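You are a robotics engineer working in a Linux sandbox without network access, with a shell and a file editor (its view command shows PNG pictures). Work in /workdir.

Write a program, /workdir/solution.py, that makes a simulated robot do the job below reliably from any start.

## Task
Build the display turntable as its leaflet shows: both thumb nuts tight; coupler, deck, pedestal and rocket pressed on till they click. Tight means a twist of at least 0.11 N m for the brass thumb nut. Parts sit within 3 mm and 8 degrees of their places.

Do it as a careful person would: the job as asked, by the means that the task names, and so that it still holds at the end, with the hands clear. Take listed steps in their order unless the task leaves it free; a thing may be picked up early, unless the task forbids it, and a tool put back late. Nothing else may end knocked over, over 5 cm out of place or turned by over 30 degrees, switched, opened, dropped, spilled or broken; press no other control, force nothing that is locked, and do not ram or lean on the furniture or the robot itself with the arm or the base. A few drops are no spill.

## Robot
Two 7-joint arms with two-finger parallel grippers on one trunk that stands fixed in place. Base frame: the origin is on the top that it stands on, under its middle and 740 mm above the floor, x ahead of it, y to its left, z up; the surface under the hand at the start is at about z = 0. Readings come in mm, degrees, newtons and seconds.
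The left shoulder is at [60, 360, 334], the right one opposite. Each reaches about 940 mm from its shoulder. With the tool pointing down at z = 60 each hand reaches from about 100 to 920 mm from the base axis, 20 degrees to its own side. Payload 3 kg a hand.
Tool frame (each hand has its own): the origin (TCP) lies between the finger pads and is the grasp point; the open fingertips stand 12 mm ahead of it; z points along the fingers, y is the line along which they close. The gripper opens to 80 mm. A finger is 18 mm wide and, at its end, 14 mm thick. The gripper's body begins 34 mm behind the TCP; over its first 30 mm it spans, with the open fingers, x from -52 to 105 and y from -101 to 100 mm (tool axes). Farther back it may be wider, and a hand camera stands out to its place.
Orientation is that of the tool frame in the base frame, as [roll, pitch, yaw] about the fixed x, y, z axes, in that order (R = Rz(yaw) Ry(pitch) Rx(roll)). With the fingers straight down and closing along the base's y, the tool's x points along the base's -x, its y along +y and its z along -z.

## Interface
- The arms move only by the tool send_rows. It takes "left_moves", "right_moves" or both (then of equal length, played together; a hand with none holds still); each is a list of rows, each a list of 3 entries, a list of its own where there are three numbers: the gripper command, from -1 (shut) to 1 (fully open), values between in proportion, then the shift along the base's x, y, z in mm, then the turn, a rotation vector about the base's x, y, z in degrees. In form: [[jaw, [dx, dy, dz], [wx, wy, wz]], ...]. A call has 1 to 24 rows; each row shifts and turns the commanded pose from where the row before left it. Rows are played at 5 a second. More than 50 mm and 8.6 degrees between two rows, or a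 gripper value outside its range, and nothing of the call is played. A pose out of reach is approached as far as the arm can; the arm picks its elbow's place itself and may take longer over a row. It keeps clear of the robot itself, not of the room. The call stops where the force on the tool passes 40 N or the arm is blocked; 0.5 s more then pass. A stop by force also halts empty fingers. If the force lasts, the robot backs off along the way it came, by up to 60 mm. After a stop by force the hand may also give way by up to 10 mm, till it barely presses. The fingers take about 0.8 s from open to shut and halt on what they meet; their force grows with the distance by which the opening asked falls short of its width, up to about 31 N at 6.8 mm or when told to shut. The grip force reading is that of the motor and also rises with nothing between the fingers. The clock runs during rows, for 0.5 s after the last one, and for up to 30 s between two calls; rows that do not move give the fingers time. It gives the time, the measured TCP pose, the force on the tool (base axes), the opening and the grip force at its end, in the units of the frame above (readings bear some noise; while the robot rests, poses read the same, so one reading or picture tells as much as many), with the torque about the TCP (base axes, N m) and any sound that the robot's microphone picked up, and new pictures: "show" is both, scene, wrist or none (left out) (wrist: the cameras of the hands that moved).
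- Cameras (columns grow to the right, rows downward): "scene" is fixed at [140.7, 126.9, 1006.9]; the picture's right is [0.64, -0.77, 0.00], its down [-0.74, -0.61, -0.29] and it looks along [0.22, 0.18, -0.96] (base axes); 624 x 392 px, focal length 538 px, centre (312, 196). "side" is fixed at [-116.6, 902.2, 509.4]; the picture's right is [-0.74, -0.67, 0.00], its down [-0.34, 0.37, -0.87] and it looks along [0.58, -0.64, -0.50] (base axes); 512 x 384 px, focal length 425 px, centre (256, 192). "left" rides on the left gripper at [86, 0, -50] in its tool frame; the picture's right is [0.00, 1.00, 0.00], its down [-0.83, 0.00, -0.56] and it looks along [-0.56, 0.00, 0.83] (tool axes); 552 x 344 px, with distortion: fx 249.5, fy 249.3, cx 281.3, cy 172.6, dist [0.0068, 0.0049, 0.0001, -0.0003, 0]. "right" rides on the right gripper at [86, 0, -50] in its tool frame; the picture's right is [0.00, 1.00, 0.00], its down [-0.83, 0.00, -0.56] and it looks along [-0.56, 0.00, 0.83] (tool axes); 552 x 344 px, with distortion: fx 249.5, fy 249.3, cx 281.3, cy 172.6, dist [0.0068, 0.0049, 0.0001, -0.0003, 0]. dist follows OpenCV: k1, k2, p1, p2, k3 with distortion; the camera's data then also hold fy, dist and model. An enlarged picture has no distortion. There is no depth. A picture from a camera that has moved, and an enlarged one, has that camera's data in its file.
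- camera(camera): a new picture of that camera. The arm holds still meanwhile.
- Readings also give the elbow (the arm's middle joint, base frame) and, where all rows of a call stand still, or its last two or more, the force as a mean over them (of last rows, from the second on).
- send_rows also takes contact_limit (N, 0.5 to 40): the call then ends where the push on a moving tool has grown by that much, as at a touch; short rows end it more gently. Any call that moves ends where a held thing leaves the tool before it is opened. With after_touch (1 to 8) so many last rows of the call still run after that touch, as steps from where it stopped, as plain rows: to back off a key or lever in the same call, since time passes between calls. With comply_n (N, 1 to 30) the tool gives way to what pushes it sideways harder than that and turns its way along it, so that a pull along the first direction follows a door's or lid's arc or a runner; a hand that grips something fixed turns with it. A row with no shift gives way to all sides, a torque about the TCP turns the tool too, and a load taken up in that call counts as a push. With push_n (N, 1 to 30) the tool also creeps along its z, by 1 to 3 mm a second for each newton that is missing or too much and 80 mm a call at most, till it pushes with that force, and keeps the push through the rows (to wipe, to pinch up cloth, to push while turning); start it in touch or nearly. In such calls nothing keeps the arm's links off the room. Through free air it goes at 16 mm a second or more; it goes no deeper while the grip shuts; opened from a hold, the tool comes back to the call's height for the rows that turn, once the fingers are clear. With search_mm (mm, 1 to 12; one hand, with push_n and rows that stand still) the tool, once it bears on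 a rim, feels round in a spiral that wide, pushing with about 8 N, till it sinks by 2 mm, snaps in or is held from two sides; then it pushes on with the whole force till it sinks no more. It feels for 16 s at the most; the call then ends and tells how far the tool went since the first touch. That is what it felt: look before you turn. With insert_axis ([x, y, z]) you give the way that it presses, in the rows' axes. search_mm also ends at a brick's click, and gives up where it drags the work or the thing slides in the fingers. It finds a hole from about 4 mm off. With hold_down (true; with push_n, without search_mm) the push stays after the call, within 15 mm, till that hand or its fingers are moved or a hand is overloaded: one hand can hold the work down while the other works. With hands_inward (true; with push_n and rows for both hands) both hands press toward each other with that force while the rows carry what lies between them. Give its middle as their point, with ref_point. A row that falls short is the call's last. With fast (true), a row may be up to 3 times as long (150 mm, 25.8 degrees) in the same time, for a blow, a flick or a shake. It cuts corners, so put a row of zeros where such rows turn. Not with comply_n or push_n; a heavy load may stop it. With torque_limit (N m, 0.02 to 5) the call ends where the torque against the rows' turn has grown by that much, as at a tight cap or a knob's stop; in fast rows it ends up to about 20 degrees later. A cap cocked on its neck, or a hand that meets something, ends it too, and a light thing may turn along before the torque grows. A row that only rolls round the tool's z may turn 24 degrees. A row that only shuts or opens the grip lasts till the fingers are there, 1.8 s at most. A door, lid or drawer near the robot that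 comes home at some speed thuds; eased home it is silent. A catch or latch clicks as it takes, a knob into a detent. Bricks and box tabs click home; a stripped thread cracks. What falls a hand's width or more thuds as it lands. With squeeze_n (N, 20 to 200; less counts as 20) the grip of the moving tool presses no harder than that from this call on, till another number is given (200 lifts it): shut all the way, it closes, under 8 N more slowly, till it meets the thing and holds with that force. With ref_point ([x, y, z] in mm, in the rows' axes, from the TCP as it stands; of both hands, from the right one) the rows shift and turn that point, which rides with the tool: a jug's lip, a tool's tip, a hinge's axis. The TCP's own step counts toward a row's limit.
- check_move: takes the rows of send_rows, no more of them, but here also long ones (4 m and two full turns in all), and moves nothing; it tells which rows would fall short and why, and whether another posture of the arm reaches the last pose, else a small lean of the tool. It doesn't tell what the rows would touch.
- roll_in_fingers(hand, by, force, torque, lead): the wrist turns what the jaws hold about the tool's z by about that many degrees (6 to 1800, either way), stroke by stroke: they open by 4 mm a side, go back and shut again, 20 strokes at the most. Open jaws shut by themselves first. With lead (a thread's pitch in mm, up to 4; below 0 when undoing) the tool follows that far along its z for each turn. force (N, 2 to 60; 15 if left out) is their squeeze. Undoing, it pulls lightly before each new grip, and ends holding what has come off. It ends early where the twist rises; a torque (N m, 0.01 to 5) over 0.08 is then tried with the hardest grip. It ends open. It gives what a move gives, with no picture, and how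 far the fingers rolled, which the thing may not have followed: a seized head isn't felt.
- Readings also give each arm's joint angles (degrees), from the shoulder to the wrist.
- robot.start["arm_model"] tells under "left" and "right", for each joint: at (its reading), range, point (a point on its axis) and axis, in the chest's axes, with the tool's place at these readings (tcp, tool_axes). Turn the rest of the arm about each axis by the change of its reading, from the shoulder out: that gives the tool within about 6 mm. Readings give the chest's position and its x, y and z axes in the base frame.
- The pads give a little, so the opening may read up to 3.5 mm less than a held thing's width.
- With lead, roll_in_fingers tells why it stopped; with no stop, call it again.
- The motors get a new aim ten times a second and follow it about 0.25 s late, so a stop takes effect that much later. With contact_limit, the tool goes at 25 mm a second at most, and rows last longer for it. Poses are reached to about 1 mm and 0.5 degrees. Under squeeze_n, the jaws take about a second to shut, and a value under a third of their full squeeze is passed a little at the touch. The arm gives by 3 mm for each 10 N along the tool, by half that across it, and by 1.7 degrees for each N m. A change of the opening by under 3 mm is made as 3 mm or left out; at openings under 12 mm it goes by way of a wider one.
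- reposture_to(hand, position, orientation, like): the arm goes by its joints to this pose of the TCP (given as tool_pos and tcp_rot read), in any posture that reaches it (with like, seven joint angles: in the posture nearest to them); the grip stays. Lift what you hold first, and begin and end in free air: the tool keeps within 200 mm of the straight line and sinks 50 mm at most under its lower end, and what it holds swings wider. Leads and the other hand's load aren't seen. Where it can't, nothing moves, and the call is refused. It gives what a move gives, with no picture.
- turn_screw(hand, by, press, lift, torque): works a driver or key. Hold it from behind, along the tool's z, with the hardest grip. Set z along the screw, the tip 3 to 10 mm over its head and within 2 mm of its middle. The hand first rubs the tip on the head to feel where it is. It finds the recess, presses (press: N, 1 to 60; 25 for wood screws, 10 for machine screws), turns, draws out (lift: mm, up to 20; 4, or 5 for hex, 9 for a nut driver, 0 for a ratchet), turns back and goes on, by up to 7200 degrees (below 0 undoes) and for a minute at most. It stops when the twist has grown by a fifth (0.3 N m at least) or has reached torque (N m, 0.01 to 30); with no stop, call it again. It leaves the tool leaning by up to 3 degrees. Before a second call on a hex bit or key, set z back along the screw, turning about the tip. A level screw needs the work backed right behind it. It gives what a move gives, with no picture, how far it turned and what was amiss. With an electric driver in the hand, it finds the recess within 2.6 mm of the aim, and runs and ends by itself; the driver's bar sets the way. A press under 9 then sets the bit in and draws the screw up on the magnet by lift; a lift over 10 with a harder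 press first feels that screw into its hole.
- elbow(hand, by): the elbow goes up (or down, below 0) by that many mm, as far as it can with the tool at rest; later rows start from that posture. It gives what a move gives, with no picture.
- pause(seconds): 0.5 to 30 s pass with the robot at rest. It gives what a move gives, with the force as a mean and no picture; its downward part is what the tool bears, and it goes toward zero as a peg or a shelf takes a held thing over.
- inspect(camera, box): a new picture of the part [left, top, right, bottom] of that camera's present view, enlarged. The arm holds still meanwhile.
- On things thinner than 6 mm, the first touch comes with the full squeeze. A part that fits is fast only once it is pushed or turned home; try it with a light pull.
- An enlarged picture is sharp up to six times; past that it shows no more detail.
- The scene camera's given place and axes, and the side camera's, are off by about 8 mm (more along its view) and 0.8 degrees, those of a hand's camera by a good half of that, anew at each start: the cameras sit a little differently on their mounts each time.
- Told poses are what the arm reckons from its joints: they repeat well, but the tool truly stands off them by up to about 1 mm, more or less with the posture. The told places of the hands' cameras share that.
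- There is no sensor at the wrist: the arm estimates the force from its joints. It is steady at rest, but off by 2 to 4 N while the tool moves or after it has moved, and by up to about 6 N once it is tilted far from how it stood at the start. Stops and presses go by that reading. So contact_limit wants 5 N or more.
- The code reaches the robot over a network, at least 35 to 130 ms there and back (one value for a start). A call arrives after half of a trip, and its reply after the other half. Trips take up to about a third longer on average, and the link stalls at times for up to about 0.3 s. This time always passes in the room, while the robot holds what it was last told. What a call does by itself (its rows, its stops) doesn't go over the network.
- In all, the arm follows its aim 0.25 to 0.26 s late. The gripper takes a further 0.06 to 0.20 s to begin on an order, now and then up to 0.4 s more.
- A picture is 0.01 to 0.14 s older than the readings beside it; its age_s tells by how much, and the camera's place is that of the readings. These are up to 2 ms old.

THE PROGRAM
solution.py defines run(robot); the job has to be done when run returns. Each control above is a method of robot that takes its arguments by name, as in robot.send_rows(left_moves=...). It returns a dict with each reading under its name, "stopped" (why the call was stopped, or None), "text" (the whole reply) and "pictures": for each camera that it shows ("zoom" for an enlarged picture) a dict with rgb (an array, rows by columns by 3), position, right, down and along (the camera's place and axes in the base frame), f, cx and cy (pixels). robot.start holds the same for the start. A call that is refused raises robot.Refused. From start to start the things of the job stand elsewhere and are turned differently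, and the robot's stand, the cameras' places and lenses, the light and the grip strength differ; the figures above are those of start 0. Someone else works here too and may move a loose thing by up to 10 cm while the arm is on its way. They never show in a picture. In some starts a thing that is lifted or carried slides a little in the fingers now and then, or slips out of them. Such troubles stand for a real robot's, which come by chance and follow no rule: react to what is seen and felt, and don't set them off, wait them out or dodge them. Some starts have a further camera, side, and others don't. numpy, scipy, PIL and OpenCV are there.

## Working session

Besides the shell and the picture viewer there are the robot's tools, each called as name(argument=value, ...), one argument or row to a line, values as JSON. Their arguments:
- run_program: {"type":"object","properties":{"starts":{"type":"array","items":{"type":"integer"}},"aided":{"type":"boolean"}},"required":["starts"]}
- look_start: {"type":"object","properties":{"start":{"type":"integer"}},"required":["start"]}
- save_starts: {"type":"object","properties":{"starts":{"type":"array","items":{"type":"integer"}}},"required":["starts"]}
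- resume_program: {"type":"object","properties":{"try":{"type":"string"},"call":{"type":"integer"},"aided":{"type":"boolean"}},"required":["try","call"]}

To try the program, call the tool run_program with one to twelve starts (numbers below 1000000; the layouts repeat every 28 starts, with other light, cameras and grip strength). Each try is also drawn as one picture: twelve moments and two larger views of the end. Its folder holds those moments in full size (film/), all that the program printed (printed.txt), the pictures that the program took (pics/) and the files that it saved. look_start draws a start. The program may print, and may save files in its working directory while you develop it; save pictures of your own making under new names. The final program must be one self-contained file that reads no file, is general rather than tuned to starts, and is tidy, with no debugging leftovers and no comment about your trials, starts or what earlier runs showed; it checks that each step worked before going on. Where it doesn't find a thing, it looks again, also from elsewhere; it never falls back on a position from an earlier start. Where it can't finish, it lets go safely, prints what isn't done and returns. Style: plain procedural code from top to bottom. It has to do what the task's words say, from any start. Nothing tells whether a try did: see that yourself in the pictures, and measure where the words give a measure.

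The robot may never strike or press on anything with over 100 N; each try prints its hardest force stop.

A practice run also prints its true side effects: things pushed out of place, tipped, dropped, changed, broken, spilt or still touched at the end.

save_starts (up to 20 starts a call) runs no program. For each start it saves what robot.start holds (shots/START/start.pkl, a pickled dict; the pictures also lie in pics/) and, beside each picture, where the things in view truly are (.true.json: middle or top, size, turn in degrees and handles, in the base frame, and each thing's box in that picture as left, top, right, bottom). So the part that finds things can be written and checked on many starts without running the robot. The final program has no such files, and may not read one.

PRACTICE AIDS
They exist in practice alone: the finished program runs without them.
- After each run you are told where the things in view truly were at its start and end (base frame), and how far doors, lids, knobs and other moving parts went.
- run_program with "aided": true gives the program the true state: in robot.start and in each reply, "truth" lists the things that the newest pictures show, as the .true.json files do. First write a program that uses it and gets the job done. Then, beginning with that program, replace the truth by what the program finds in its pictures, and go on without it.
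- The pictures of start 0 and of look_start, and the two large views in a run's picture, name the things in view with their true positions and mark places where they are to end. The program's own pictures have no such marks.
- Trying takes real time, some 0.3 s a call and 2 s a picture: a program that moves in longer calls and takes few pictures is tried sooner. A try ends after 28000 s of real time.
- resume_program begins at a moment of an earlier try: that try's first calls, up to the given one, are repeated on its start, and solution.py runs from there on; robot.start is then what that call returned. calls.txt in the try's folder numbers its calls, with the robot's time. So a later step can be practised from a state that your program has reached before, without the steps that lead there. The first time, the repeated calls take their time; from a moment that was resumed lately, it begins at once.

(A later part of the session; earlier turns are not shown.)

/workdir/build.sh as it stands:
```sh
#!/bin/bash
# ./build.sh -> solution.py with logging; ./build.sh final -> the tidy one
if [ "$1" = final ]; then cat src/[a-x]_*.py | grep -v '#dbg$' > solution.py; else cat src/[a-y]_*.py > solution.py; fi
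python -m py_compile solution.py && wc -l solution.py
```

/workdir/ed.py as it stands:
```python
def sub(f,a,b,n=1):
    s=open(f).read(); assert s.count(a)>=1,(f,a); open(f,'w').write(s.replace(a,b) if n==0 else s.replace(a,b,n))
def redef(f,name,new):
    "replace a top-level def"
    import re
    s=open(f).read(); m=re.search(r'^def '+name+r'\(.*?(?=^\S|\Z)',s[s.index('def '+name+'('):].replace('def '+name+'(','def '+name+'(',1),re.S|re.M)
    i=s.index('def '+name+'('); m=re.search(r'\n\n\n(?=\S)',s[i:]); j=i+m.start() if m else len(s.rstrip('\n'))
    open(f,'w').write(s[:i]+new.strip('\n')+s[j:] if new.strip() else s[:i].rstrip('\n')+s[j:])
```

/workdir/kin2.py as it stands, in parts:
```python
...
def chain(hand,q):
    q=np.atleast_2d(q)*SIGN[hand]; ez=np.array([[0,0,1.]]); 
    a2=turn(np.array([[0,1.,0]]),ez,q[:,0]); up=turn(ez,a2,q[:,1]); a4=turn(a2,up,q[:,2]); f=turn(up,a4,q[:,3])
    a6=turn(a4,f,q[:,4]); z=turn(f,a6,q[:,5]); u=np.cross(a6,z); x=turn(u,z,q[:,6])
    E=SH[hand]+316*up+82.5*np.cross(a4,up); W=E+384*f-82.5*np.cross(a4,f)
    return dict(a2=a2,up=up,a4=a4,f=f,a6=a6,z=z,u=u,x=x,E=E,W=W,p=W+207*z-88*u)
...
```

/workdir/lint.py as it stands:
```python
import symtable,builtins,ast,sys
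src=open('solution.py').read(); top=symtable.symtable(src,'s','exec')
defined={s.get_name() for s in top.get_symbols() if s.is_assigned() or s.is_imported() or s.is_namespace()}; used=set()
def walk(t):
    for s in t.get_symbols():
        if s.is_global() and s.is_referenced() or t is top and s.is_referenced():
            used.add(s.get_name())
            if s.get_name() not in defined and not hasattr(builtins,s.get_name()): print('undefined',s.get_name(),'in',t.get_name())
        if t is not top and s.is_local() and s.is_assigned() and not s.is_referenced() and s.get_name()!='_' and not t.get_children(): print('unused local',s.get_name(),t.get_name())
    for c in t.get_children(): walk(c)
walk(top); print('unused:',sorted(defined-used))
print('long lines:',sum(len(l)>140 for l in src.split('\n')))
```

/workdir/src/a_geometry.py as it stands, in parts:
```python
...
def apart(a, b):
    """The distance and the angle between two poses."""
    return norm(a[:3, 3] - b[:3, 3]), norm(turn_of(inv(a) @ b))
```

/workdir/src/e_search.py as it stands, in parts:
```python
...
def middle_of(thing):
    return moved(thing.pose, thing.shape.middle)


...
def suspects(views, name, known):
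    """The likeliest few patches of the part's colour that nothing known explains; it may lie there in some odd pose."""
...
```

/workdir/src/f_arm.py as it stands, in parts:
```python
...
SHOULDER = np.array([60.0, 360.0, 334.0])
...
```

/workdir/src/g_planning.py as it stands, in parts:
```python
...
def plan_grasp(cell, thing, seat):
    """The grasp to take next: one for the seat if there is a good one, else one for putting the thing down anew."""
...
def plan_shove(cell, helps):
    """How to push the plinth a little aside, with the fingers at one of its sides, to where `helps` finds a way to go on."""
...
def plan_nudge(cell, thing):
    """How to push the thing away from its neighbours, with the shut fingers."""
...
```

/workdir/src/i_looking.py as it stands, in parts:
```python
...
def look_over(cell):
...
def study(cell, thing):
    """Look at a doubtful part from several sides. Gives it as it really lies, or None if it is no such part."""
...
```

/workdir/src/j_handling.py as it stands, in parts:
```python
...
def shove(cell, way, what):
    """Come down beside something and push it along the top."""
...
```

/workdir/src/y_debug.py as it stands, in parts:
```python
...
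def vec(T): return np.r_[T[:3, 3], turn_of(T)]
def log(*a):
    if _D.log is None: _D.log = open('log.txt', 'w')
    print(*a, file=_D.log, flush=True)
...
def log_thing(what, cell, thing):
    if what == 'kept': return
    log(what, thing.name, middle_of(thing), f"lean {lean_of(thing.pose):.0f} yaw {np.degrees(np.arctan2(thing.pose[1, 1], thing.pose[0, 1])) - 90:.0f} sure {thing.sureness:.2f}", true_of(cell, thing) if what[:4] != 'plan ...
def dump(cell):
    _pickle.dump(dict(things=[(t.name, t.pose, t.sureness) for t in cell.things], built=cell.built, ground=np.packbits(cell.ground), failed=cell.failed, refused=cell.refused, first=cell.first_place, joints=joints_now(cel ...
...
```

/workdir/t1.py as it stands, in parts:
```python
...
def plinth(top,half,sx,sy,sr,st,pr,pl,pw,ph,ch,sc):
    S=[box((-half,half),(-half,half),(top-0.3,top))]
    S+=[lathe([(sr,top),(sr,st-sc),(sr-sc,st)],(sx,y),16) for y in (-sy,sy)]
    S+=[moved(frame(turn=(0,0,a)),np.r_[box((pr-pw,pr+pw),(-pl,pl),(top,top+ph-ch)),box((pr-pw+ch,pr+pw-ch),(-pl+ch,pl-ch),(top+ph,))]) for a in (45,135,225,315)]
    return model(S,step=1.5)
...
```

```bash
cd /workdir; export OMP_NUM_THREADS=1 OPENBLAS_NUM_THREADS=1; python - <<'E'
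from ed import *
f='src/j_handling.py'
redef(f,'choose','''
def choose(cell, step):
    """A loose part for this step and the grasp for it. The top is searched again if none is known, and room is made if need be.

    A part close by the arm's base comes first: the hand has to lean over the plinth for it, where more and more stands in the way.
    """
    def by_the_base(thing):
        return norm((middle_of(thing) - SHOULDER)[:2]) < 140

    def rank(thing):
        return apart(thing.pose, cell.plinth.pose)[0] / 1200 - thing.sureness - by_the_base(thing)

    for looks in range(5):
        views, stuck = look_over(cell) if cell.stale else [], []
        loose, careful = sorted((thing for thing in cell.things if thing.name == step.name), key=rank), looks or step.name in cell.doubted
        for count, thing in enumerate(chain(loose, suspects(views, step.name, cell.things))):
            thing = study(cell, thing) if careful or count >= len(loose) else thing
            if thing:
                dump(cell)  #dbg
                grasp = plan_grasp(cell, thing, step.seat)
                log_thing(f"plan {grasp and (round(grasp.cost), grasp.direct, vec(grasp.pose), grasp.joints.round())}", cell, thing)  #dbg
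                if grasp:
                    return thing, grasp
                stuck.append(thing)
                if by_the_base(thing) and looks < 3:
                    break
        way = careful and stuck and (plan_shove(cell, lambda after: plan_grasp(after, stuck[0], step.seat)) or plan_nudge(cell, stuck[0]))
        if way:
            log("shove", vec(way.pose), way.shift, way.opening)  #dbg
            shove(cell, way, step.name)
        cell.stale = True
    raise RuntimeError(f"no {step.name} is to be seen where the hand could take it")
''')
E
./build.sh; python lint.py | tail -5; cat src/y_debug.py; cat src/i_looking.py
```

```text
2055 solution.py
unused local side finger_marks
unused local m true_of
unused local m dump_study
unused: ['_os', 'falls_of', 'run']
long lines: 13


import time as _time, pickle as _pickle, os as _os
np.set_printoptions(precision=2, suppress=True, linewidth=250)
_D = SimpleNamespace(log=None, n=0, truth=[], calls=0, t0=_time.time())
def vec(T): return np.r_[T[:3, 3], turn_of(T)]
def log(*a):
    if _D.log is None: _D.log = open('log.txt', 'w')
    print(*a, file=_D.log, flush=True)
def log_call(cell, control, arguments, reply):
    _D.calls += 1
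    if reply.get('truth') and reply.get('pictures'): _D.truth = reply['truth']; _D.all = getattr(_D, 'all', {}); _D.all.update({(t['name'], tuple(t['centre'])): t for t in reply['truth']})
    if control in ('pause', 'inspect'): return
    n = cell.now; opts = {k: v for k, v in arguments.items() if k in ('contact_limit', 'push_n', 'search_mm', 'by')}
    extra = '; '.join(l[:170] for l in reply['text'].split('\n') if not l.startswith(('left_', 'right_', 'chest', 'time', 'left j', 'right j')))
    like = f" dq {np.abs(np.array(arguments['like']) - n['left_joint angles']).max():.0f} dp {np.array(n['left_tool_pos']) - arguments['position']} q{np.round(n['left_joint angles'])} like{np.round(arguments['like'])}" if 'like' in arguments else ''
    log(f"  #{_D.calls} t{n['time']} r{_time.time() - _D.t0:.0f} {control[:4]}{len(arguments.get('left_moves', ''))}{opts or ''} {n['left_tool_pos']} {n['left_tcp_rot']} F{n['left_ft_force']} w{n['left_opening']} g{n['left_grip_force']}{like} {extra}")
def true_of(cell, thing):
    m = middle_of(thing); c = [(norm(m[:2] - t['centre'][:2]), k) for k, t in enumerate(_D.truth) if t['name'].endswith(thing.name)]
    if not c: return 'T?'
    t = _D.truth[min(c)[1]]
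    return f"T{t['centre']} y{t.get('yaw')} t{t.get('tilt')} d{min(c)[0]:.1f}"
def log_thing(what, cell, thing):
    if what == 'kept': return
    log(what, thing.name, middle_of(thing), f"lean {lean_of(thing.pose):.0f} yaw {np.degrees(np.arctan2(thing.pose[1, 1], thing.pose[0, 1])) - 90:.0f} sure {thing.sureness:.2f}", true_of(cell, thing) if what[:4] != 'plan' else '')
def dump(cell):
    _pickle.dump(dict(things=[(t.name, t.pose, t.sureness) for t in cell.things], built=cell.built, ground=np.packbits(cell.ground), failed=cell.failed, refused=cell.refused, first=cell.first_place, joints=joints_now(cell), opening=cell.now['left_opening'], left=len(cell.steps), held=cell.held and (cell.held.name, cell.held.pose, cell.held.hold, cell.held.grip)), open(f'cell_{_D.calls:04d}.pkl', 'wb'))
def log_missing(cell):
    log('stock', sorted(f"{t.name}:{t.sureness:.2f}" for t in cell.things))
def shot(name, view, items, screens=()):
    _D.n += 1
    im = np.uint8(np.clip(view.image, 0, 255))[:, :, ::-1].copy()
    for m, T in items:
        for a in outline(view, m, T, screens)[1]: im[int(a[1] + 0.5), int(a[0] + 0.5)] = (255, 0, 255)
    cv2.imwrite(f'dbg_{_D.calls:04d}_{name}.jpg', im, [cv2.IMWRITE_JPEG_QUALITY, 88])
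    if name in ('hold', 'seen', 'close', 'sharpen'):
        _pickle.dump(dict(view={k: v for k, v in vars(view).items() if k in ('tool', 'camera', 'f', 'centre', 'size')}, poses=[T for _, T in items], call=_D.calls), open(f'dbg_{_D.calls:04d}_{name}.pkl', 'wb'))
def true_nuts():
    P = [t for t in _D.truth if t['name'].endswith('plinth')]
    return 'N' + str([(round(t['yaw'] - P[0]['yaw']) % 360, int(t['centre'][2])) for t in sorted(_D.truth, key=lambda t: t['centre'][0] + 0.4 * t['centre'][1]) if t['name'].endswith('nut') and t['centre'][2] > 45]) if P else ''
def dump_study(cell, thing, views, seen):
    m = middle_of(thing)
    _pickle.dump(dict(name=thing.name, pose=thing.pose, seen=seen.pose, things=[(t.name, t.pose) for t in cell.things], built=cell.built, opening=cell.now['left_opening'],
        truth=[t for t in _D.truth if t['name'].endswith(thing.name)], views=[dict(tool=v.tool, camera=v.camera, f=v.f, centre=v.centre, size=v.size, png=cv2.imencode('.png', np.uint8(np.clip(v.image + 0.5, 0, 255)))[1]) for v in views]), open(f'study_{_D.calls:04d}.pkl', 'wb'))
def log_trace(e):
    import traceback
    if not isinstance(e, RuntimeError): log('TRACE', ''.join(traceback.format_exception(e)))


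# ---------------------------------------------------------------- looking with the left hand's camera

# Where the camera stands to look over the whole top; each search goes on to the next list.
STATIONS = [[(370, y, 470) for y in (660, 420, 180, -60)], [(440, y, 430) for y in (-120, 90, 300, 510, 720)],
            [(330, y, 520) for y in (760, 530, 280, 40)]]
SURVEY_BOXES = [(138, 0, 414, 184), (138, 160, 414, 344)]
FINGER_BOX, FINGER_OPENING = (120, 170, 440, 344), 50


def take_view(cell, box=None):
    """A picture from the hand at rest: of this part of what its camera sees, or of all."""
    if not cell.at_rest:
        call(cell, "pause", seconds=0.5)
    box = [int(side) for side in ((0, 0, *cell.lens.size) if box is None else box)]
    picture, tool = call(cell, "inspect", camera="left", box=box)["pictures"]["zoom"], tool_now(cell)
    screens = [(finger_shape(cell.now["left_opening"]), tool)] + ([(cell.held.shape, tool @ cell.held.hold)] if cell.held else [])
    return SimpleNamespace(
        tool=tool, camera=tool @ cell.mount, f=picture["f"], centre=np.array([picture["cx"], picture["cy"]]) - 0.5, screens=screens,
        size=np.array(picture["rgb"].shape[1::-1]), image=cv2.GaussianBlur(np.float32(picture["rgb"]), (0, 0), 0.8) * cell.gains)


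def close_view(cell, point, radius):
    """An enlarged picture of what lies within this radius of the point."""
    lens, seen = cell.lens, moved(inv(tool_now(cell) @ cell.mount), point)
    depth = max(seen[2], 40)
    half = lens.size / 2 * np.clip(2 * radius * lens.f / depth / lens.size[1], 1 / 6, 1)
    middle = np.clip(seen[:2] / depth * lens.f + lens.centre, half, lens.size - half)
    return take_view(cell, np.r_[middle - half, middle + half])


def point_camera(cell, target, distance, pitch=10, yaw=0):
    """Bring the camera this far from the target, with the hand as near to this yaw as the arm allows."""
    around, options = surroundings(cell), []
    for turn, flatter, farther in product(range(-150, 181, 30), (0, 20), (0, 60)):
        pose = pointing_down(STILL, yaw + turn, pitch - flatter)
        pose[:3, 3] = target - moved(pose @ cell.mount, (distance + farther) * UP)
        joints = postures(pose)
        if len(joints):
            cost = posture_cost(joints, arm_room(joints, around, True, load_points(cell)), around)
            options.append(SimpleNamespace(cost=cost.min() + abs(turn) + 2 * flatter + farther, joints=joints[cost.argmin()]))
    if not cheapest(options):
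        raise RuntimeError("the camera can't be brought to where it would see")
    travel(cell, cheapest(options).joints)


def go_to_station(cell, station):
    point_camera(cell, station * (1 - UP), station[2], pitch=34)


def survey(cell):
    """Pictures of the whole top, from other places than the last time."""
    views, cell.surveys = [], cell.surveys + 1
    for station in STATIONS[(cell.surveys - 1) % len(STATIONS)]:
        go_to_station(cell, station)
        if not cell.held:
            set_jaws(cell, WIDE_OPEN)
        views += [take_view(cell, box) for box in SURVEY_BOXES]
    for view in views:
        read_colours(view)
    return views


def finger_marks(opening):
    """The lines on the fingers that face the camera: each tip, and both borders of the light side."""
    lines = [((3, 10.8), (8.5, 10.8)), ((9.55, 7), (9.55, -5)), ((14.35, 6), (14.35, -4))]
    marks = [(np.array([(8.75, side * (opening / 2 + y), z) for y, z in line]), np.array([1.0, 0, 0]))
             for line in lines for side in (1, -1)]
    return make_shape([(None, box((0, 1), (0, 1), (-101, -100)))], marks, 0.4)


def find_fingers(view, opening):
    """How far the dark fingertips stand, in the view, from where the camera's mount puts them."""
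    dark_then_light = ([((y, 9.9), (y, 11.9)) for y in np.linspace(3, 8.5, 6)] + [((8.8, z), (10.3, z)) for z in np.linspace(-5, 7, 6)]
                       + [((6, z), (13, z)) for z in (-4, 1, 6)])
    steps, brightness, score = np.arange(-14, 14.1, 0.5), np.log(view.image.mean(2) + 6), 0
    shifts = box(steps, steps, steps)
    for pair, side in product(dark_then_light, (1, -1)):
        pixels = [project(view, moved(view.tool, shifts + (8.75, side * (opening / 2 + y), z))) for y, z in pair]
        dark, light = (brightness[tuple(np.int32(np.clip(each + 0.5, 0, view.size - 1)).T[::-1])] for each in pixels)
        score = score + np.clip(light - dark, -0.6, 0.6)
    return shifts[score.argmax()]


def calibrate_on_fingers(cell, view, shift=STILL):
    """Correct the camera's mount so that the fingers are seen where they are; gives how well they match."""
    view.camera, view.screens = view.tool @ cell.mount, []
    pose, share = fit([view], finger_marks(cell.now["left_opening"]), view.tool @ frame(shift), np.array([1.5, 1.5, 1.5, 0, 0, 0.7]), 1.2,
                      view.tool[:3, :3], STILL)
    log("fingers", vec(inv(view.tool) @ pose), share); shot("fingers", view, [(finger_marks(cell.now["left_opening"]), pose)])  #dbg
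    if share > 0.4:
        cell.mount = inv(pose) @ view.camera
    return share


def prepare_camera(cell):
    """Set the camera's colours by the wooden top, and its place on the hand by the fingers."""
    for station in (STATIONS[0][2], STATIONS[0][1], STATIONS[1][2]):
        go_to_station(cell, station)
        set_jaws(cell, FINGER_OPENING)
        cell.gains = cell.gains * white_balance([take_view(cell)])
        view = take_view(cell, FINGER_BOX)
        if calibrate_on_fingers(cell, view, find_fingers(view, cell.now["left_opening"])) > 0.4:
            cell.calibrated = True
            return
    raise RuntimeError("the hand's camera doesn't show the fingers")


def level_camera(cell):
    """Turn the camera's mount till the plinth, seen from close by, lies level."""
    view = close_view(cell, moved(cell.plinth.pose, TOP * UP), 110)
    set_jaws(cell, FINGER_OPENING)
    fingers = take_view(cell, FINGER_BOX)
    for _ in range(2):
        view.camera = view.tool @ cell.mount
        pose, share = fit([view], cell.plinth.shape, cell.plinth.pose, np.array([6, 6, 3, 1, 1, 2]), 6)
        eye, tilt = view.camera[:3, 3], np.degrees(cross(pose[:3, 2], UP))
        log("level", vec(pose), share)  #dbg
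        if share < 0.5 or norm(tilt) > 2:
            raise RuntimeError("the plinth doesn't show clearly")
        levelling = frame(eye, tilt) @ frame(-eye)
        cell.mount, cell.plinth.pose = inv(view.tool) @ levelling @ view.camera, levelling @ pose
        calibrate_on_fingers(cell, fingers)


def find_plinth(cell, views):
    """Find the plinth in the survey, then look closely for its exact pose and for which way round it stands."""
    plinth, before = cell.plinth, cell.plinth.pose
    for found in detect(views, {"plinth": plinth.shape})[:2]:
        plinth.pose = found.pose
        point_camera(cell, moved(plinth.pose, TOP * UP), 270)
        view = take_view(cell)
        plinth.pose = fit([view], plinth.shape, plinth.pose, np.array([6, 6, 3, 0, 0, 3]), 10)[0]
        view = close_view(cell, moved(plinth.pose, TOP * UP), 110)
        fits = [fit([view], plinth.shape, plinth.pose @ spin(turn), np.array([2, 2, 2, 0.5, 0.5, 1]), 3) for turn in (0, 90, 180, 270)]
        pose, share = max(fits, key=lambda entry: entry[1] - apart(entry[0], before)[1] / 9000)
        plinth.pose = frame(turn=np.degrees(cross(pose[:3, 2], UP))) @ pose
        plinth.pose[:3, 3] = pose[:3, 3]
        log("plinth", vec(plinth.pose), [round(s, 2) for _, s in fits], true_of(cell, plinth)); shot("plinth", view, [(plinth.shape, pose)])  #dbg
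        if share > 0.45:
            return
    plinth.pose = before
    raise RuntimeError("the plinth is not to be seen")


def track_plinth(cell, motions=(np.eye(4),)):
    """Bring the plinth's pose up to date from where the hand is; tells whether it was seen near where one of these motions takes it."""
    plinth, view = cell.plinth, take_view(cell)
    fits = [fit([view], plinth.shape, plinth.pose @ motion, np.array([4, 4, 0.7, 0, 0, 3]), 6) for motion in motions]
    pose, share = max(fits, key=lambda entry: entry[1])
    log("track", vec(pose), round(share, 2), true_of(cell, plinth), true_nuts()); shot("track", view, [(plinth.shape, pose)])  #dbg
    if share > 0.4:
        plinth.pose = pose
    return share > 0.4


def refresh(cell, views):
    """Bring what is known of the loose things up to date with these views: first what others may lie on, then the rest."""
    wanted = [step.name for step in cell.steps if not step.turns]
    for names in ({"rack"} | {"deck"} & set(wanted), set(wanted) - {"deck"}):
        for thing in [thing for thing in cell.things if thing.name in names]:
            showing = [view for view in views if in_sight(view, thing, cell.things)]
            if showing:
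                seen = judged(showing, thing)
                thing.pose, thing.sureness = seen.pose, seen.sureness
                log_thing("lost" if seen.sureness < 0.2 else "kept", cell, thing)  #dbg
        cell.things = [thing for thing in cell.things if thing.sureness > 0.2]
        for thing in detect(views, {name: SHAPES[name] for name in sorted(names)}, cell.things):
            if thing.sureness > 0.35 or sum(other.name == thing.name for other in cell.things) < wanted.count(thing.name):
                cell.things.append(thing)
                log_thing("new", cell, thing)  #dbg
        for view in views if "rack" in names else ():
            rub_out_racks(view, cell.things)


def take_stock(cell, views):
    """Work out from a survey where everything stands, and where the top is bare."""
    for view in views:
        view.camera = view.tool @ cell.mount
    cell.things = [cell.plinth] + (find_leaflets(views, cell.plinth.pose[0, 3] + 90) or [t for t in cell.things if t.name == "leaflet"])
    log("leaflets", [vec(t.pose) for t in cell.things[1:]])  #dbg
    refresh(cell, views)
    cell.ground, cell.stale = open_ground(views, surroundings(cell).points), False
    log_missing(cell)  #dbg


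def look_over(cell):
    views = survey(cell)
    find_plinth(cell, views)
    if cell.first_place is None:
        level_camera(cell)
        cell.first_place = cell.plinth.pose
    take_stock(cell, views)
    return views


def open_wide(cell):
    """Take empty fingers out of the camera's way, if there is room."""
    around = changed(surroundings(cell), opening=WIDE_OPEN)
    if not cell.held and hand_room(around.points, cell.aim, WIDE_OPEN) > 4 and arm_room(around.joints[None], around) > 0:
        set_jaws(cell, WIDE_OPEN)


def look_around(cell):
    """See what lies under the hand."""
    open_wide(cell)
    view = take_view(cell)
    read_colours(view)
    refresh(cell, [view])
    shot("around", view, [(t.shape, t.pose) for t in cell.things])  #dbg


def views_round(cell, thing):
    """Close views of the thing from three sides, or from as many as the arm can reach."""
    views, colour = [], KINDS[thing.name].colour
    for pitch, yaw in ((20, 0), (-5, 70), (-5, -70)):
        try:
            point_camera(cell, middle_of(thing), max(220, 3.5 * thing.shape.radius), pitch, yaw)
        except RuntimeError:
            continue
        set_jaws(cell, WIDE_OPEN)
        view = close_view(cell, middle_of(thing), 1.3 * thing.shape.radius + 20)
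        read_colours(view)
        rub_out_racks(view, cell.things)
        if colour in ("black", "teal"):  # where the light falls on these, they look like steel
            view.colours[colour] += view.colours["steel"]
        views.append(view)
    return views


def put_in_stock(cell, thing):
    """Know this thing instead of whichever loose one of its colour was taken to lie in its place."""
    def same(other):
        known, distance = KINDS[other.name], norm(middle_of(other) - middle_of(thing))
        return known.grips and known.colour == KINDS[thing.name].colour and distance < 0.6 * thing.shape.radius

    cell.things = [other for other in cell.things if not same(other)] + [thing]


def study(cell, thing):
    """Look at a doubtful part from several sides. Gives it as it really lies, or None if it is no such part."""
    views = views_round(cell, thing)
    if not views:
        return None
    cell.things = [other for other in cell.things if other is not thing]
    seen = in_any_pose(views, thing, cell.things)
    dump_study(cell, thing, views, seen)  #dbg
    level = toppled(seen.name, seen.pose, floor_at(views[0], project(views[0], middle_of(seen)), cell.things))
    angle = apart(level, seen.pose)[1] if KINDS[seen.name].symmetry else abs(lean_of(level) - lean_of(seen.pose))
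    if angle < 6 and abs(moved(level, seen.shape.middle) - middle_of(seen))[2] < 3:
        seen.pose = frame((middle_of(seen) - moved(level, seen.shape.middle)) * (1 - UP)) @ level
    log_thing(f"study {seen.share:.2f}", cell, seen)  #dbg
    if seen.share < 0.33 or seen.sureness < 0.2 or all(explained(view, seen, [cell.plinth]) for view in views):
        return None
    put_in_stock(cell, seen)
    return seen


def measure_hold(cell):
    """See how the part really sits in the fingers; tells whether it was seen there."""
    part = cell.held
    view = close_view(cell, moved(tool_now(cell) @ part.hold, part.shape.middle), 1.2 * part.shape.radius)
    view.screens, pads = view.screens[:1], moved(inv(part.hold), PAD * UP)
    rolls = KINDS[part.name].symmetry and not part.grip.closing  # it may have turned round its own axis, and that shows
    across, along = view.tool[:3, 1], (view.tool @ part.hold if rolls else view.tool)[:3, 2]
    axes, turns = np.c_[cross(across, along), across, along], range(-44, 45, 4) if rolls else (0,)
    loose, grooved = np.array([2, 0.3, 2, 0.7, 4, 3 if rolls else 1.5]), np.array([0.4, 0.3, 2, 0.4, 0.7, 3 if rolls else 0])

    def best_fit(holds, spread):
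        fits = [fit([view], part.shape, view.tool @ hold, spread, 2.5, axes, pads) for hold in holds]
        return max(fits, key=lambda entry: entry[1] - apart(entry[0], view.tool @ part.hold)[1] / 400)

    pose, share = best_fit([part.hold @ spin(turn) for turn in turns], loose if part.grip.closing or slant_of(part.hold) > 5 else grooved)
    if share < 0.55:
        slid = [frame((x, 0, z + PAD), (0, tilt, 0)) @ frame(-PAD * UP) @ part.hold
                for x, z, tilt in product((0, 4, -4), (0, 4, 8, -3), (0, 12, -12))]
        other, best = best_fit([hold @ spin(turn) for hold in slid for turn in turns if turn in (-8, 0, 8)], loose)
        other, best = best_fit([inv(view.tool) @ other @ spin(turn) for turn in turns], loose)
        pose, share = (other, best) if best > share + 0.08 else (pose, share)
    log("hold", part.name, vec(inv(part.hold) @ inv(view.tool) @ pose), round(share, 2)); shot("hold", view, [(part.shape, pose)])  #dbg
    if share > 0.3:
        part.hold = inv(view.tool) @ pose
    return share > 0.3


def sharpen_on(cell, seat, radius):
    """Shift the plinth's pose till what lies round this seat matches exactly."""
    plinth = cell.plinth
    view = close_view(cell, moved(plinth.pose @ seat, STILL), radius)
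    pose, share = fit([view], plinth.shape, plinth.pose, np.array([0.7, 0.7, 0, 0, 0, 0]), 1.5)
    log("sharpen", (pose - plinth.pose)[:3, 3], round(share, 2)); shot("sharpen", view, [(plinth.shape, pose), *view.screens[1:]])  #dbg
    if share > 0.4:
        plinth.pose = pose


def seen_on_seat(cell, name, seat, heights):
    """The pose of a part on or above its seat, or None if it isn't to be seen there from any side."""
    shape, plinth, tracked = SHAPES[name], cell.plinth, True
    under = joined([(SHAPES["plinth"], np.eye(4))] + [(SHAPES[other], at) for other, at in cell.built if at is not seat])
    middle, spread = shape.middle + np.mean(heights) * UP, np.array([0.4, 0.4, 2, 0, 0, 4 if KINDS[name].symmetry else 0])
    turns = (0, 8, -8, 16, -16) if KINDS[name].clicks and KINDS[name].symmetry else (0,)
    places = [raised(seat, height) @ spin(turn) for turn in turns for height in heights]
    for yaw in (None, 0, 90, -90):
        if yaw is not None:
            leave(cell)
            if not tracked:
                look_over(cell)
            point_camera(cell, moved(plinth.pose @ seat, middle), 220, yaw=yaw)
        tracked = track_plinth(cell)
        if tracked:
            view = close_view(cell, moved(plinth.pose @ seat, middle), 1.2 * shape.radius + 0.5 * max(heights))
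            fits = [fit([view], shape, plinth.pose @ place, spread, 2, screens=[(under, plinth.pose)]) for place in places]
            pose, share = max(fits, key=lambda entry: entry[1])
            log("seen", name, vec(inv(plinth.pose @ seat) @ pose), round(share, 2), true_of(cell, thing_at(name, pose))); shot("seen", view, [(shape, pose)], [(under, plinth.pose)])  #dbg
            if share > 0.4:
                return pose
    return None
```

run_program(
  starts=[386,414],
)

```text
start 386: the program ran to its end; ended at 5349 s after 2154 calls; force stops 0; side effects: none; picture: runs/049_start386/film.png
truly, at the start (base frame, mm): square turntable plinth middle [339.0, 192.0, 28.0], turned -88.0 degrees; teal gear motor middle [304.0, 415.0, 18.0], turned 15.0 degrees; nylon spacer middle [501.0, 212.0, 10.0], turned -48.0 degrees; nylon spacer middle [342.0, 332.0, 10.0], turned -166.0 degrees; roller post middle [160.0, 313.0, 21.0], turned 178.0 degrees; roller post middle [457.0, 235.0, 21.0], turned 3.0 degrees; roller post middle [497.0, 248.0, 21.0], turned 141.0 degrees; roller post middle [454.0, 369.0, 21.0], turned 165.0 degrees; brass thumb nut middle [477.0, 328.0, 7.0], turned -48.0 degrees; brass thumb nut middle [491.0, 140.0, 7.0], turned -98.0 degrees; cross coupler middle [479.0, 463.0, 13.0], turned -93.0 degrees; round card deck middle [155.0, -8.0, 10.0], turned 86.0 degrees; round pedestal middle [285.0, -101.0, 21.0], turned 23.0 degrees; model rocket middle [429.0, -14.0, 15.0], turned 99.0 degrees; wiring chart middle [634.0, -520.0, 133.0], turned -90.0 degrees; pin rack middle [390.0, 375.0, 7.0], turned -90.0 degrees
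truly, at the end (base frame, mm): square turntable plinth middle [340.0, 191.0, 28.0], turned -94.0 degrees; teal gear motor middle [338.0, 166.0, 46.0], turned -94.0 degrees; nylon spacer middle [307.0, 180.0, 37.0], turned -11.0 degrees; nylon spacer middle [370.0, 175.0, 37.0], turned 11.0 degrees; roller post middle [160.0, 313.0, 21.0], turned 178.0 degrees; roller post middle [392.0, 236.0, 48.0], turned -49.0 degrees; roller post middle [385.0, 140.0, 48.0], turned 42.0 degrees; roller post middle [296.0, 243.0, 48.0], turned -140.0 degrees; brass thumb nut middle [307.0, 180.0, 55.0], turned -57.0 degrees; brass thumb nut middle [370.0, 175.0, 55.0], turned -128.0 degrees; cross coupler middle [479.0, 463.0, 13.0], turned -93.0 degrees; round card deck middle [155.0, -8.0, 10.0], turned 86.0 degrees; round pedestal middle [285.0, -101.0, 21.0], turned 23.0 degrees; model rocket middle [429.0, -14.0, 15.0], turned 99.0 degrees; turntable leaflet middle [634.0, 170.0, 133.0], turned -90.0 degrees; motor test rig middle [350.0, -520.0, 30.0], turned -90.0 degrees
Trouble: no post is to be seen where the hand could take it.
Trouble: no post is to be seen where the hand could take it.
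Trouble: no post is to be seen where the hand could take it.
Trouble: no post is to be seen where the hand could take it.
Trouble: no post is to be seen where the hand could take it.
Trouble: no post is to be seen where the hand could take it.
Trouble: no post is to be seen where the hand could take it.
Trouble: no post is to be seen where the hand could take it.
Not done: post, coupler, deck, pedestal, rocket.

start 414: the program ran to its end; ended at 1719 s after 1112 calls; force stops 0; side effects: none; picture: runs/049_start414/film.png
truly, at the start (base frame, mm): square turntable plinth middle [339.0, 192.0, 28.0], turned -88.0 degrees; teal gear motor middle [304.0, 415.0, 18.0], turned 15.0 degrees; nylon spacer middle [501.0, 212.0, 10.0], turned -48.0 degrees; nylon spacer middle [342.0, 332.0, 10.0], turned -166.0 degrees; roller post middle [160.0, 313.0, 21.0], turned 178.0 degrees; roller post middle [457.0, 235.0, 21.0], turned 3.0 degrees; roller post middle [497.0, 248.0, 21.0], turned 141.0 degrees; roller post middle [454.0, 369.0, 21.0], turned 165.0 degrees; brass thumb nut middle [477.0, 328.0, 7.0], turned -48.0 degrees; brass thumb nut middle [491.0, 140.0, 7.0], turned -98.0 degrees; cross coupler middle [479.0, 463.0, 13.0], turned -93.0 degrees; round card deck middle [155.0, -8.0, 10.0], turned 86.0 degrees; round pedestal middle [285.0, -101.0, 21.0], turned 23.0 degrees; model rocket middle [429.0, -14.0, 15.0], turned 99.0 degrees; wiring chart middle [634.0, -520.0, 133.0], turned -90.0 degrees; pin rack middle [390.0, 375.0, 7.0], turned -90.0 degrees
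truly, at the end (base frame, mm): square turntable plinth middle [339.0, 150.0, 28.0], turned -92.0 degrees; teal gear motor middle [338.0, 124.0, 46.0], turned -92.0 degrees; nylon spacer middle [370.0, 135.0, 37.0], turned -66.0 degrees; nylon spacer middle [307.0, 138.0, 37.0], turned -58.0 degrees; roller post middle [386.0, 100.0, 48.0], turned 43.0 degrees; roller post middle [293.0, 200.0, 48.0], turned -137.0 degrees; roller post middle [389.0, 196.0, 48.0], turned 132.0 degrees; roller post middle [290.0, 104.0, 48.0], turned 133.0 degrees; brass thumb nut middle [307.0, 137.0, 55.0], turned -58.0 degrees; brass thumb nut middle [370.0, 135.0, 55.0], turned -123.0 degrees; cross coupler middle [339.0, 150.0, 68.0], turned -93.0 degrees; round card deck middle [339.0, 150.0, 79.0], turned 129.0 degrees; round pedestal middle [339.0, 150.0, 93.0], turned 66.0 degrees; model rocket middle [339.0, 150.0, 146.0], turned -92.0 degrees; turntable leaflet middle [634.0, 170.0, 133.0], turned -90.0 degrees; motor test rig middle [350.0, -520.0, 30.0], turned -90.0 degrees
Trouble: the rocket has slipped out of the fingers.
The turntable is built.
```

```bash
cd /workdir; for s in 386 414; do echo == $s; grep -n -v '^  #' runs/049_start$s/log.txt | grep -v -E '^[0-9]+:(track|sharpen|hold|gap|twist|leaflets|fingers|level)' | awk '/===== post/{p=1} p' | cut -c1-210 | head -48; done; grep -n -E 'stock' runs/049_start386/log.txt | head -3 | cut -c1-400
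```

```text
== 386
605:===== post False 829.9
607:   off aim [ 0.  0. -0.] [ 0.01 -0.12 -0.2 ] True
608:plan None post [158.54 313.67  20.51] lean 0 yaw -2 sure 0.44 
616:plinth [339.77 190.78   0.15  -0.     0.   -94.53] [0.69, 0.69, 0.7, 0.91] T?
618:new deck [153.4   -9.26   9.3 ] lean 0 yaw -0 sure 0.63 T?
619:new rack [388.93 373.85   6.7 ] lean 0 yaw 90 sure 0.54 T?
620:new coupler [478.15 461.16  12.75] lean 0 yaw -3 sure 0.62 T?
621:new post [496.52 245.32  20.51] lean 0 yaw -219 sure 0.51 T?
622:new rocket [427.74 -16.14  15.2 ] lean 102 yaw -261 sure 0.50 T?
623:new pedestal [ 283.4  -102.51   20.5 ] lean 0 yaw -0 sure 0.48 T?
624:new post [452.98 367.73  20.51] lean 0 yaw -194 sure 0.44 T?
625:new post [456.03 233.43  20.51] lean 0 yaw 4 sure 0.35 T?
626:stock ['coupler:0.62', 'deck:0.63', 'leaflet:1.00', 'pedestal:0.48', 'plinth:1.00', 'post:0.35', 'post:0.44', 'post:0.51', 'rack:0.54', 'rocket:0.50']
630:study 0.51 post [497.42 246.59  20.51] lean 0 yaw -219 sure 0.40 T?
631:plan (61, True, array([497.18, 246.78,  29.49,  58.33, 165.28,  -2.55]), array([ 15.,  -2.,  -0., 149.,   4.,  28., -28.])) post [497.42 246.59  20.51] lean 0 yaw -219 sure 0.40 
635:   off aim [-0.01  0.14 -0.13] [-0.18  0.32 -0.49] True
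637:close 0.84 post [496.95 247.    20.51] lean 0 yaw -219 sure 0.69 T?
640:   off aim [-0.08  0.06  0.08] [-0.11  0.61 -0.09] True
642:   off aim [-0.08  0.06 -0.02] [ 0.29  0.11 -0.39] True
645:   off aim [-0.08  0.06 -0.02] [-0.61  0.01 -0.59] True
647:   off aim [0.   0.   0.09] [-0.41  0.41 -0.09] True
649:   off aim [ 0.06  0.08 -0.22] [-0.48  0.02 -0.2 ] True
650:mount [384.14 139.24  56.43 167.13  61.6   -7.3 ] [  33.   -9.    1.  156.    9.   35. -113.] 20
653:   off aim [ 0.08  0.06 -0.18] [ 0.16  0.36 -0.23] True
657:   off aim [ 0.14 -0.25  0.25] [ 0.05  0.23 -0.73] True
659:   off aim [ 0.14 -0.25  0.25] [ 0.05 -0.37 -0.13] True
664:   off aim [ 0.03 -0.08  0.2 ] [ 0.35  0.51 -0.29] True
666:   off aim [ 0.03 -0.08  0.2 ] [-0.35 -0.19  0.81] False
670:   off aim [ 0.07 -0.08 -0.  ] [ 0.2  0.1 -0.1] True
672:   off aim [ 0.07 -0.08 -0.  ] [0.   0.4  0.27] True
675:seen post [ 0.1  -0.13 -0.59  0.    0.    0.4 ] 0.76 T?
676:===== post False 957.8
678:   off aim [-0.09 -0.21 -0.15] [-0.04  0.26  0.3 ] True
679:plan (24, True, array([457.11, 235.04,  19.5 ,  -4.79, 179.94,   0.  ]), array([ 20.,  -6.,  -2., 153.,  -0.,  33.,  21.])) post [457.11 235.04  20.51] lean 0 yaw 3 sure 0.45 
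683:   off aim [-0.12  0.29 -0.15] [-0.11  0.56  0.  ] True
685:close 0.80 post [456.58 234.6   20.51] lean 0 yaw 3 sure 0.63 T?
688:   off aim [-0.11  0.19  0.05] [ 0.22 -0.1  -0.4 ] True
690:   off aim [-0.11  0.29  0.05] [-0.08 -0.3  -0.2 ] True
693:   off aim [0.1  0.01 0.05] [-0.18 -0.3   0.4 ] True
695:   off aim [0.1  0.01 0.05] [-0.68 -0.3   0.3 ] True
697:   off aim [ 0.2   0.01 -0.15] [-0.71  0.16 -0.2 ] True
698:mount [392.06 235.2   46.27  75.42 163.44   0.  ] [ 21. -16.  -0. 164.  -0.  33. -29.] 9
701:   off aim [-0.    0.    0.24] [-0.06  0.6   0.23] True
705:   off aim [ 0.07 -0.23  0.13] [-0.43 -0.01 -0.13] True
707:   off aim [ 0.08 -0.09  0.13] [-0.23  0.09 -0.13] True
712:   off aim [ 0.04 -0.1  -0.2 ] [-0.2   0.02 -0.01] True
714:   off aim [ 0.04 -0.1  -0.2 ] [ 0.1  -0.28  1.19] True
718:   off aim [ 0.04 -0.1  -0.2 ] [-0.3   0.12 -0.01] True
== 414
739:===== post False 1024.4
741:   off aim [ 0.03  0.1  -0.2 ] [-0.32  0.57 -0.  ] True
742:plan None post [141.43 300.54  10.  ] lean 90 yaw -135 sure 0.31 
749:plinth [341.15 189.21   0.1   -0.    -0.   -92.23] [0.7, 0.7, 0.7, 0.94] T?
751:new deck [158.15  -8.24   9.3 ] lean 0 yaw -0 sure 0.59 T?
752:new rack [391.84 377.87   6.7 ] lean 0 yaw -269 sure 0.47 T?
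753:new pedestal [ 288.45 -100.     20.5 ] lean 0 yaw -0 sure 0.61 T?
754:new rocket [430.06 -11.32  15.2 ] lean 102 yaw -260 sure 0.57 T?
755:new coupler [479.63 466.58  12.75] lean 0 yaw -2 sure 0.35 T?
756:new post [457.91 238.95  20.51] lean 0 yaw 2 sure 0.33 T?
757:new post [456.15 372.22  20.51] lean 0 yaw -196 sure 0.31 T?
758:new post [501.56 251.91  20.51] lean 0 yaw -218 sure 0.29 T?
759:new post [155.56 312.37  20.51] lean 0 yaw 1 sure 0.28 T?
760:stock ['coupler:0.35', 'deck:0.59', 'leaflet:1.00', 'pedestal:0.61', 'plinth:1.00', 'post:0.28', 'post:0.29', 'post:0.31', 'post:0.33', 'rack:0.47', 'rocket:0.57']
763:study 0.71 post [160.37 313.07  20.51] lean 0 yaw -1 sure 0.51 T?
764:plan None post [160.37 313.07  20.51] lean 0 yaw -1 sure 0.51 
765:shove [ 345.43  299.13   24.1   116.81 -121.45   15.38] [ -1.87 -47.96   0.  ] 40
770:   off aim [ 0.09 -0.29 -0.09] [-0.23 -0.63  0.  ] True
772:   off aim [ 0.09 -0.29 -0.09] [-0.13 -0.53  0.  ] True
774:   off aim [ 0.09 -0.29 -0.09] [ 0.17 -0.23  0.  ] True
776:   off aim [ 0.19 -0.3   0.01] [0.44 0.53 0.5 ] True
778:   off aim [-0.01 -0.29 -0.09] [0.57 0.17 0.7 ] True
780:   off aim [ 0.09 -0.29  0.01] [0.17 0.47 0.6 ] True
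782:   off aim [ 0.09 -0.29  0.01] [ 0.37 -0.23  0.6 ] True
784:   off aim [ 0.09 -0.29  0.01] [ 0.17 -0.23 -0.1 ] True
793:plinth [339.83 150.07   0.03   0.    -0.   -91.37] [0.7, 0.7, 0.69, 0.93] T?
795:new deck [159.7   -8.74   9.3 ] lean 0 yaw 0 sure 0.54 T?
796:new rack [386.78 376.89   6.7 ] lean 0 yaw -269 sure 0.39 T?
797:new pedestal [ 287.48 -101.24   20.5 ] lean 0 yaw 0 sure 0.69 T?
798:new rocket [432.5  -11.04  15.2 ] lean 102 yaw -260 sure 0.44 T?
799:new post [454.47 371.12  20.51] lean 0 yaw -195 sure 0.41 T?
800:new post [496.29 251.37  20.51] lean 0 yaw -221 sure 0.39 T?
801:new post [459.75 238.67  20.51] lean 0 yaw 4 sure 0.36 T?
802:new coupler [478.1  465.6   12.75] lean 0 yaw -2 sure 0.33 T?
803:new post [158.35 311.3   20.51] lean 0 yaw -2 sure 0.31 T?
804:stock ['coupler:0.33', 'deck:0.54', 'leaflet:1.00', 'pedestal:0.69', 'plinth:1.00', 'post:0.31', 'post:0.36', 'post:0.39', 'post:0.41', 'rack:0.39', 'rocket:0.44']
807:study 0.65 post [160.01 313.1   20.51] lean 0 yaw -181 sure 0.48 T?
808:plan (248, False, array([ 171.54,  308.21,   27.75,  -24.01, -118.11,  -13.86]), array([ 26., -13.,  -3., 166.,   0.,  87.,   1.])) post [160.01 313.1   20.51] lean 0 yaw -181 sure 0.48 
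812:   off aim [-0.09 -0.07 -0.23] [ 0.36 -0.31  0.05] True
814:close 0.62 post [159.46 314.25  20.51] lean 0 yaw -181 sure 0.44 T?
817:   off aim [-0.05  0.02  0.14] [ 0.23  0.3  -0.25] True
819:   off aim [-0.05  0.02  0.14] [ 0.23 -0.1  -0.05] True
822:   off aim [-0.05  0.02  0.14] [-0.17 -0.    0.45] True
824:   off aim [-0.05  0.02  0.14] [ 0.03 -0.1   0.25] True
826:   off aim [-0.09  0.04 -0.15] [-0.14 -0.11  0.5 ] True
828:set down [ 339.58   -7.57   29.9  -135.24  -43.94  -78.08] [ 79.  14.  -8. 133. -58.  73. -33.] True
831:   off aim [-0.26 -0.07  0.07] [ 0.12 -0.33  0.3 ] True
832:lost post [459.88 238.67  20.51] lean 0 yaw 5 sure 0.12 T?
34:stock ['coupler:0.66', 'deck:0.63', 'leaflet:1.00', 'motor:0.42', 'nut:0.39', 'nut:0.45', 'pedestal:0.67', 'plinth:1.00', 'post:0.44', 'post:0.49', 'post:0.51', 'post:0.51', 'rack:0.72', 'rocket:0.61', 'spacer:0.57', 'spacer:0.59']
626:stock ['coupler:0.62', 'deck:0.63', 'leaflet:1.00', 'pedestal:0.48', 'plinth:1.00', 'post:0.35', 'post:0.44', 'post:0.51', 'rack:0.54', 'rocket:0.50']
792:stock ['coupler:0.61', 'deck:0.55', 'leaflet:1.00', 'pedestal:0.59', 'plinth:1.00', 'post:0.43', 'rack:0.71', 'rocket:0.62']
```

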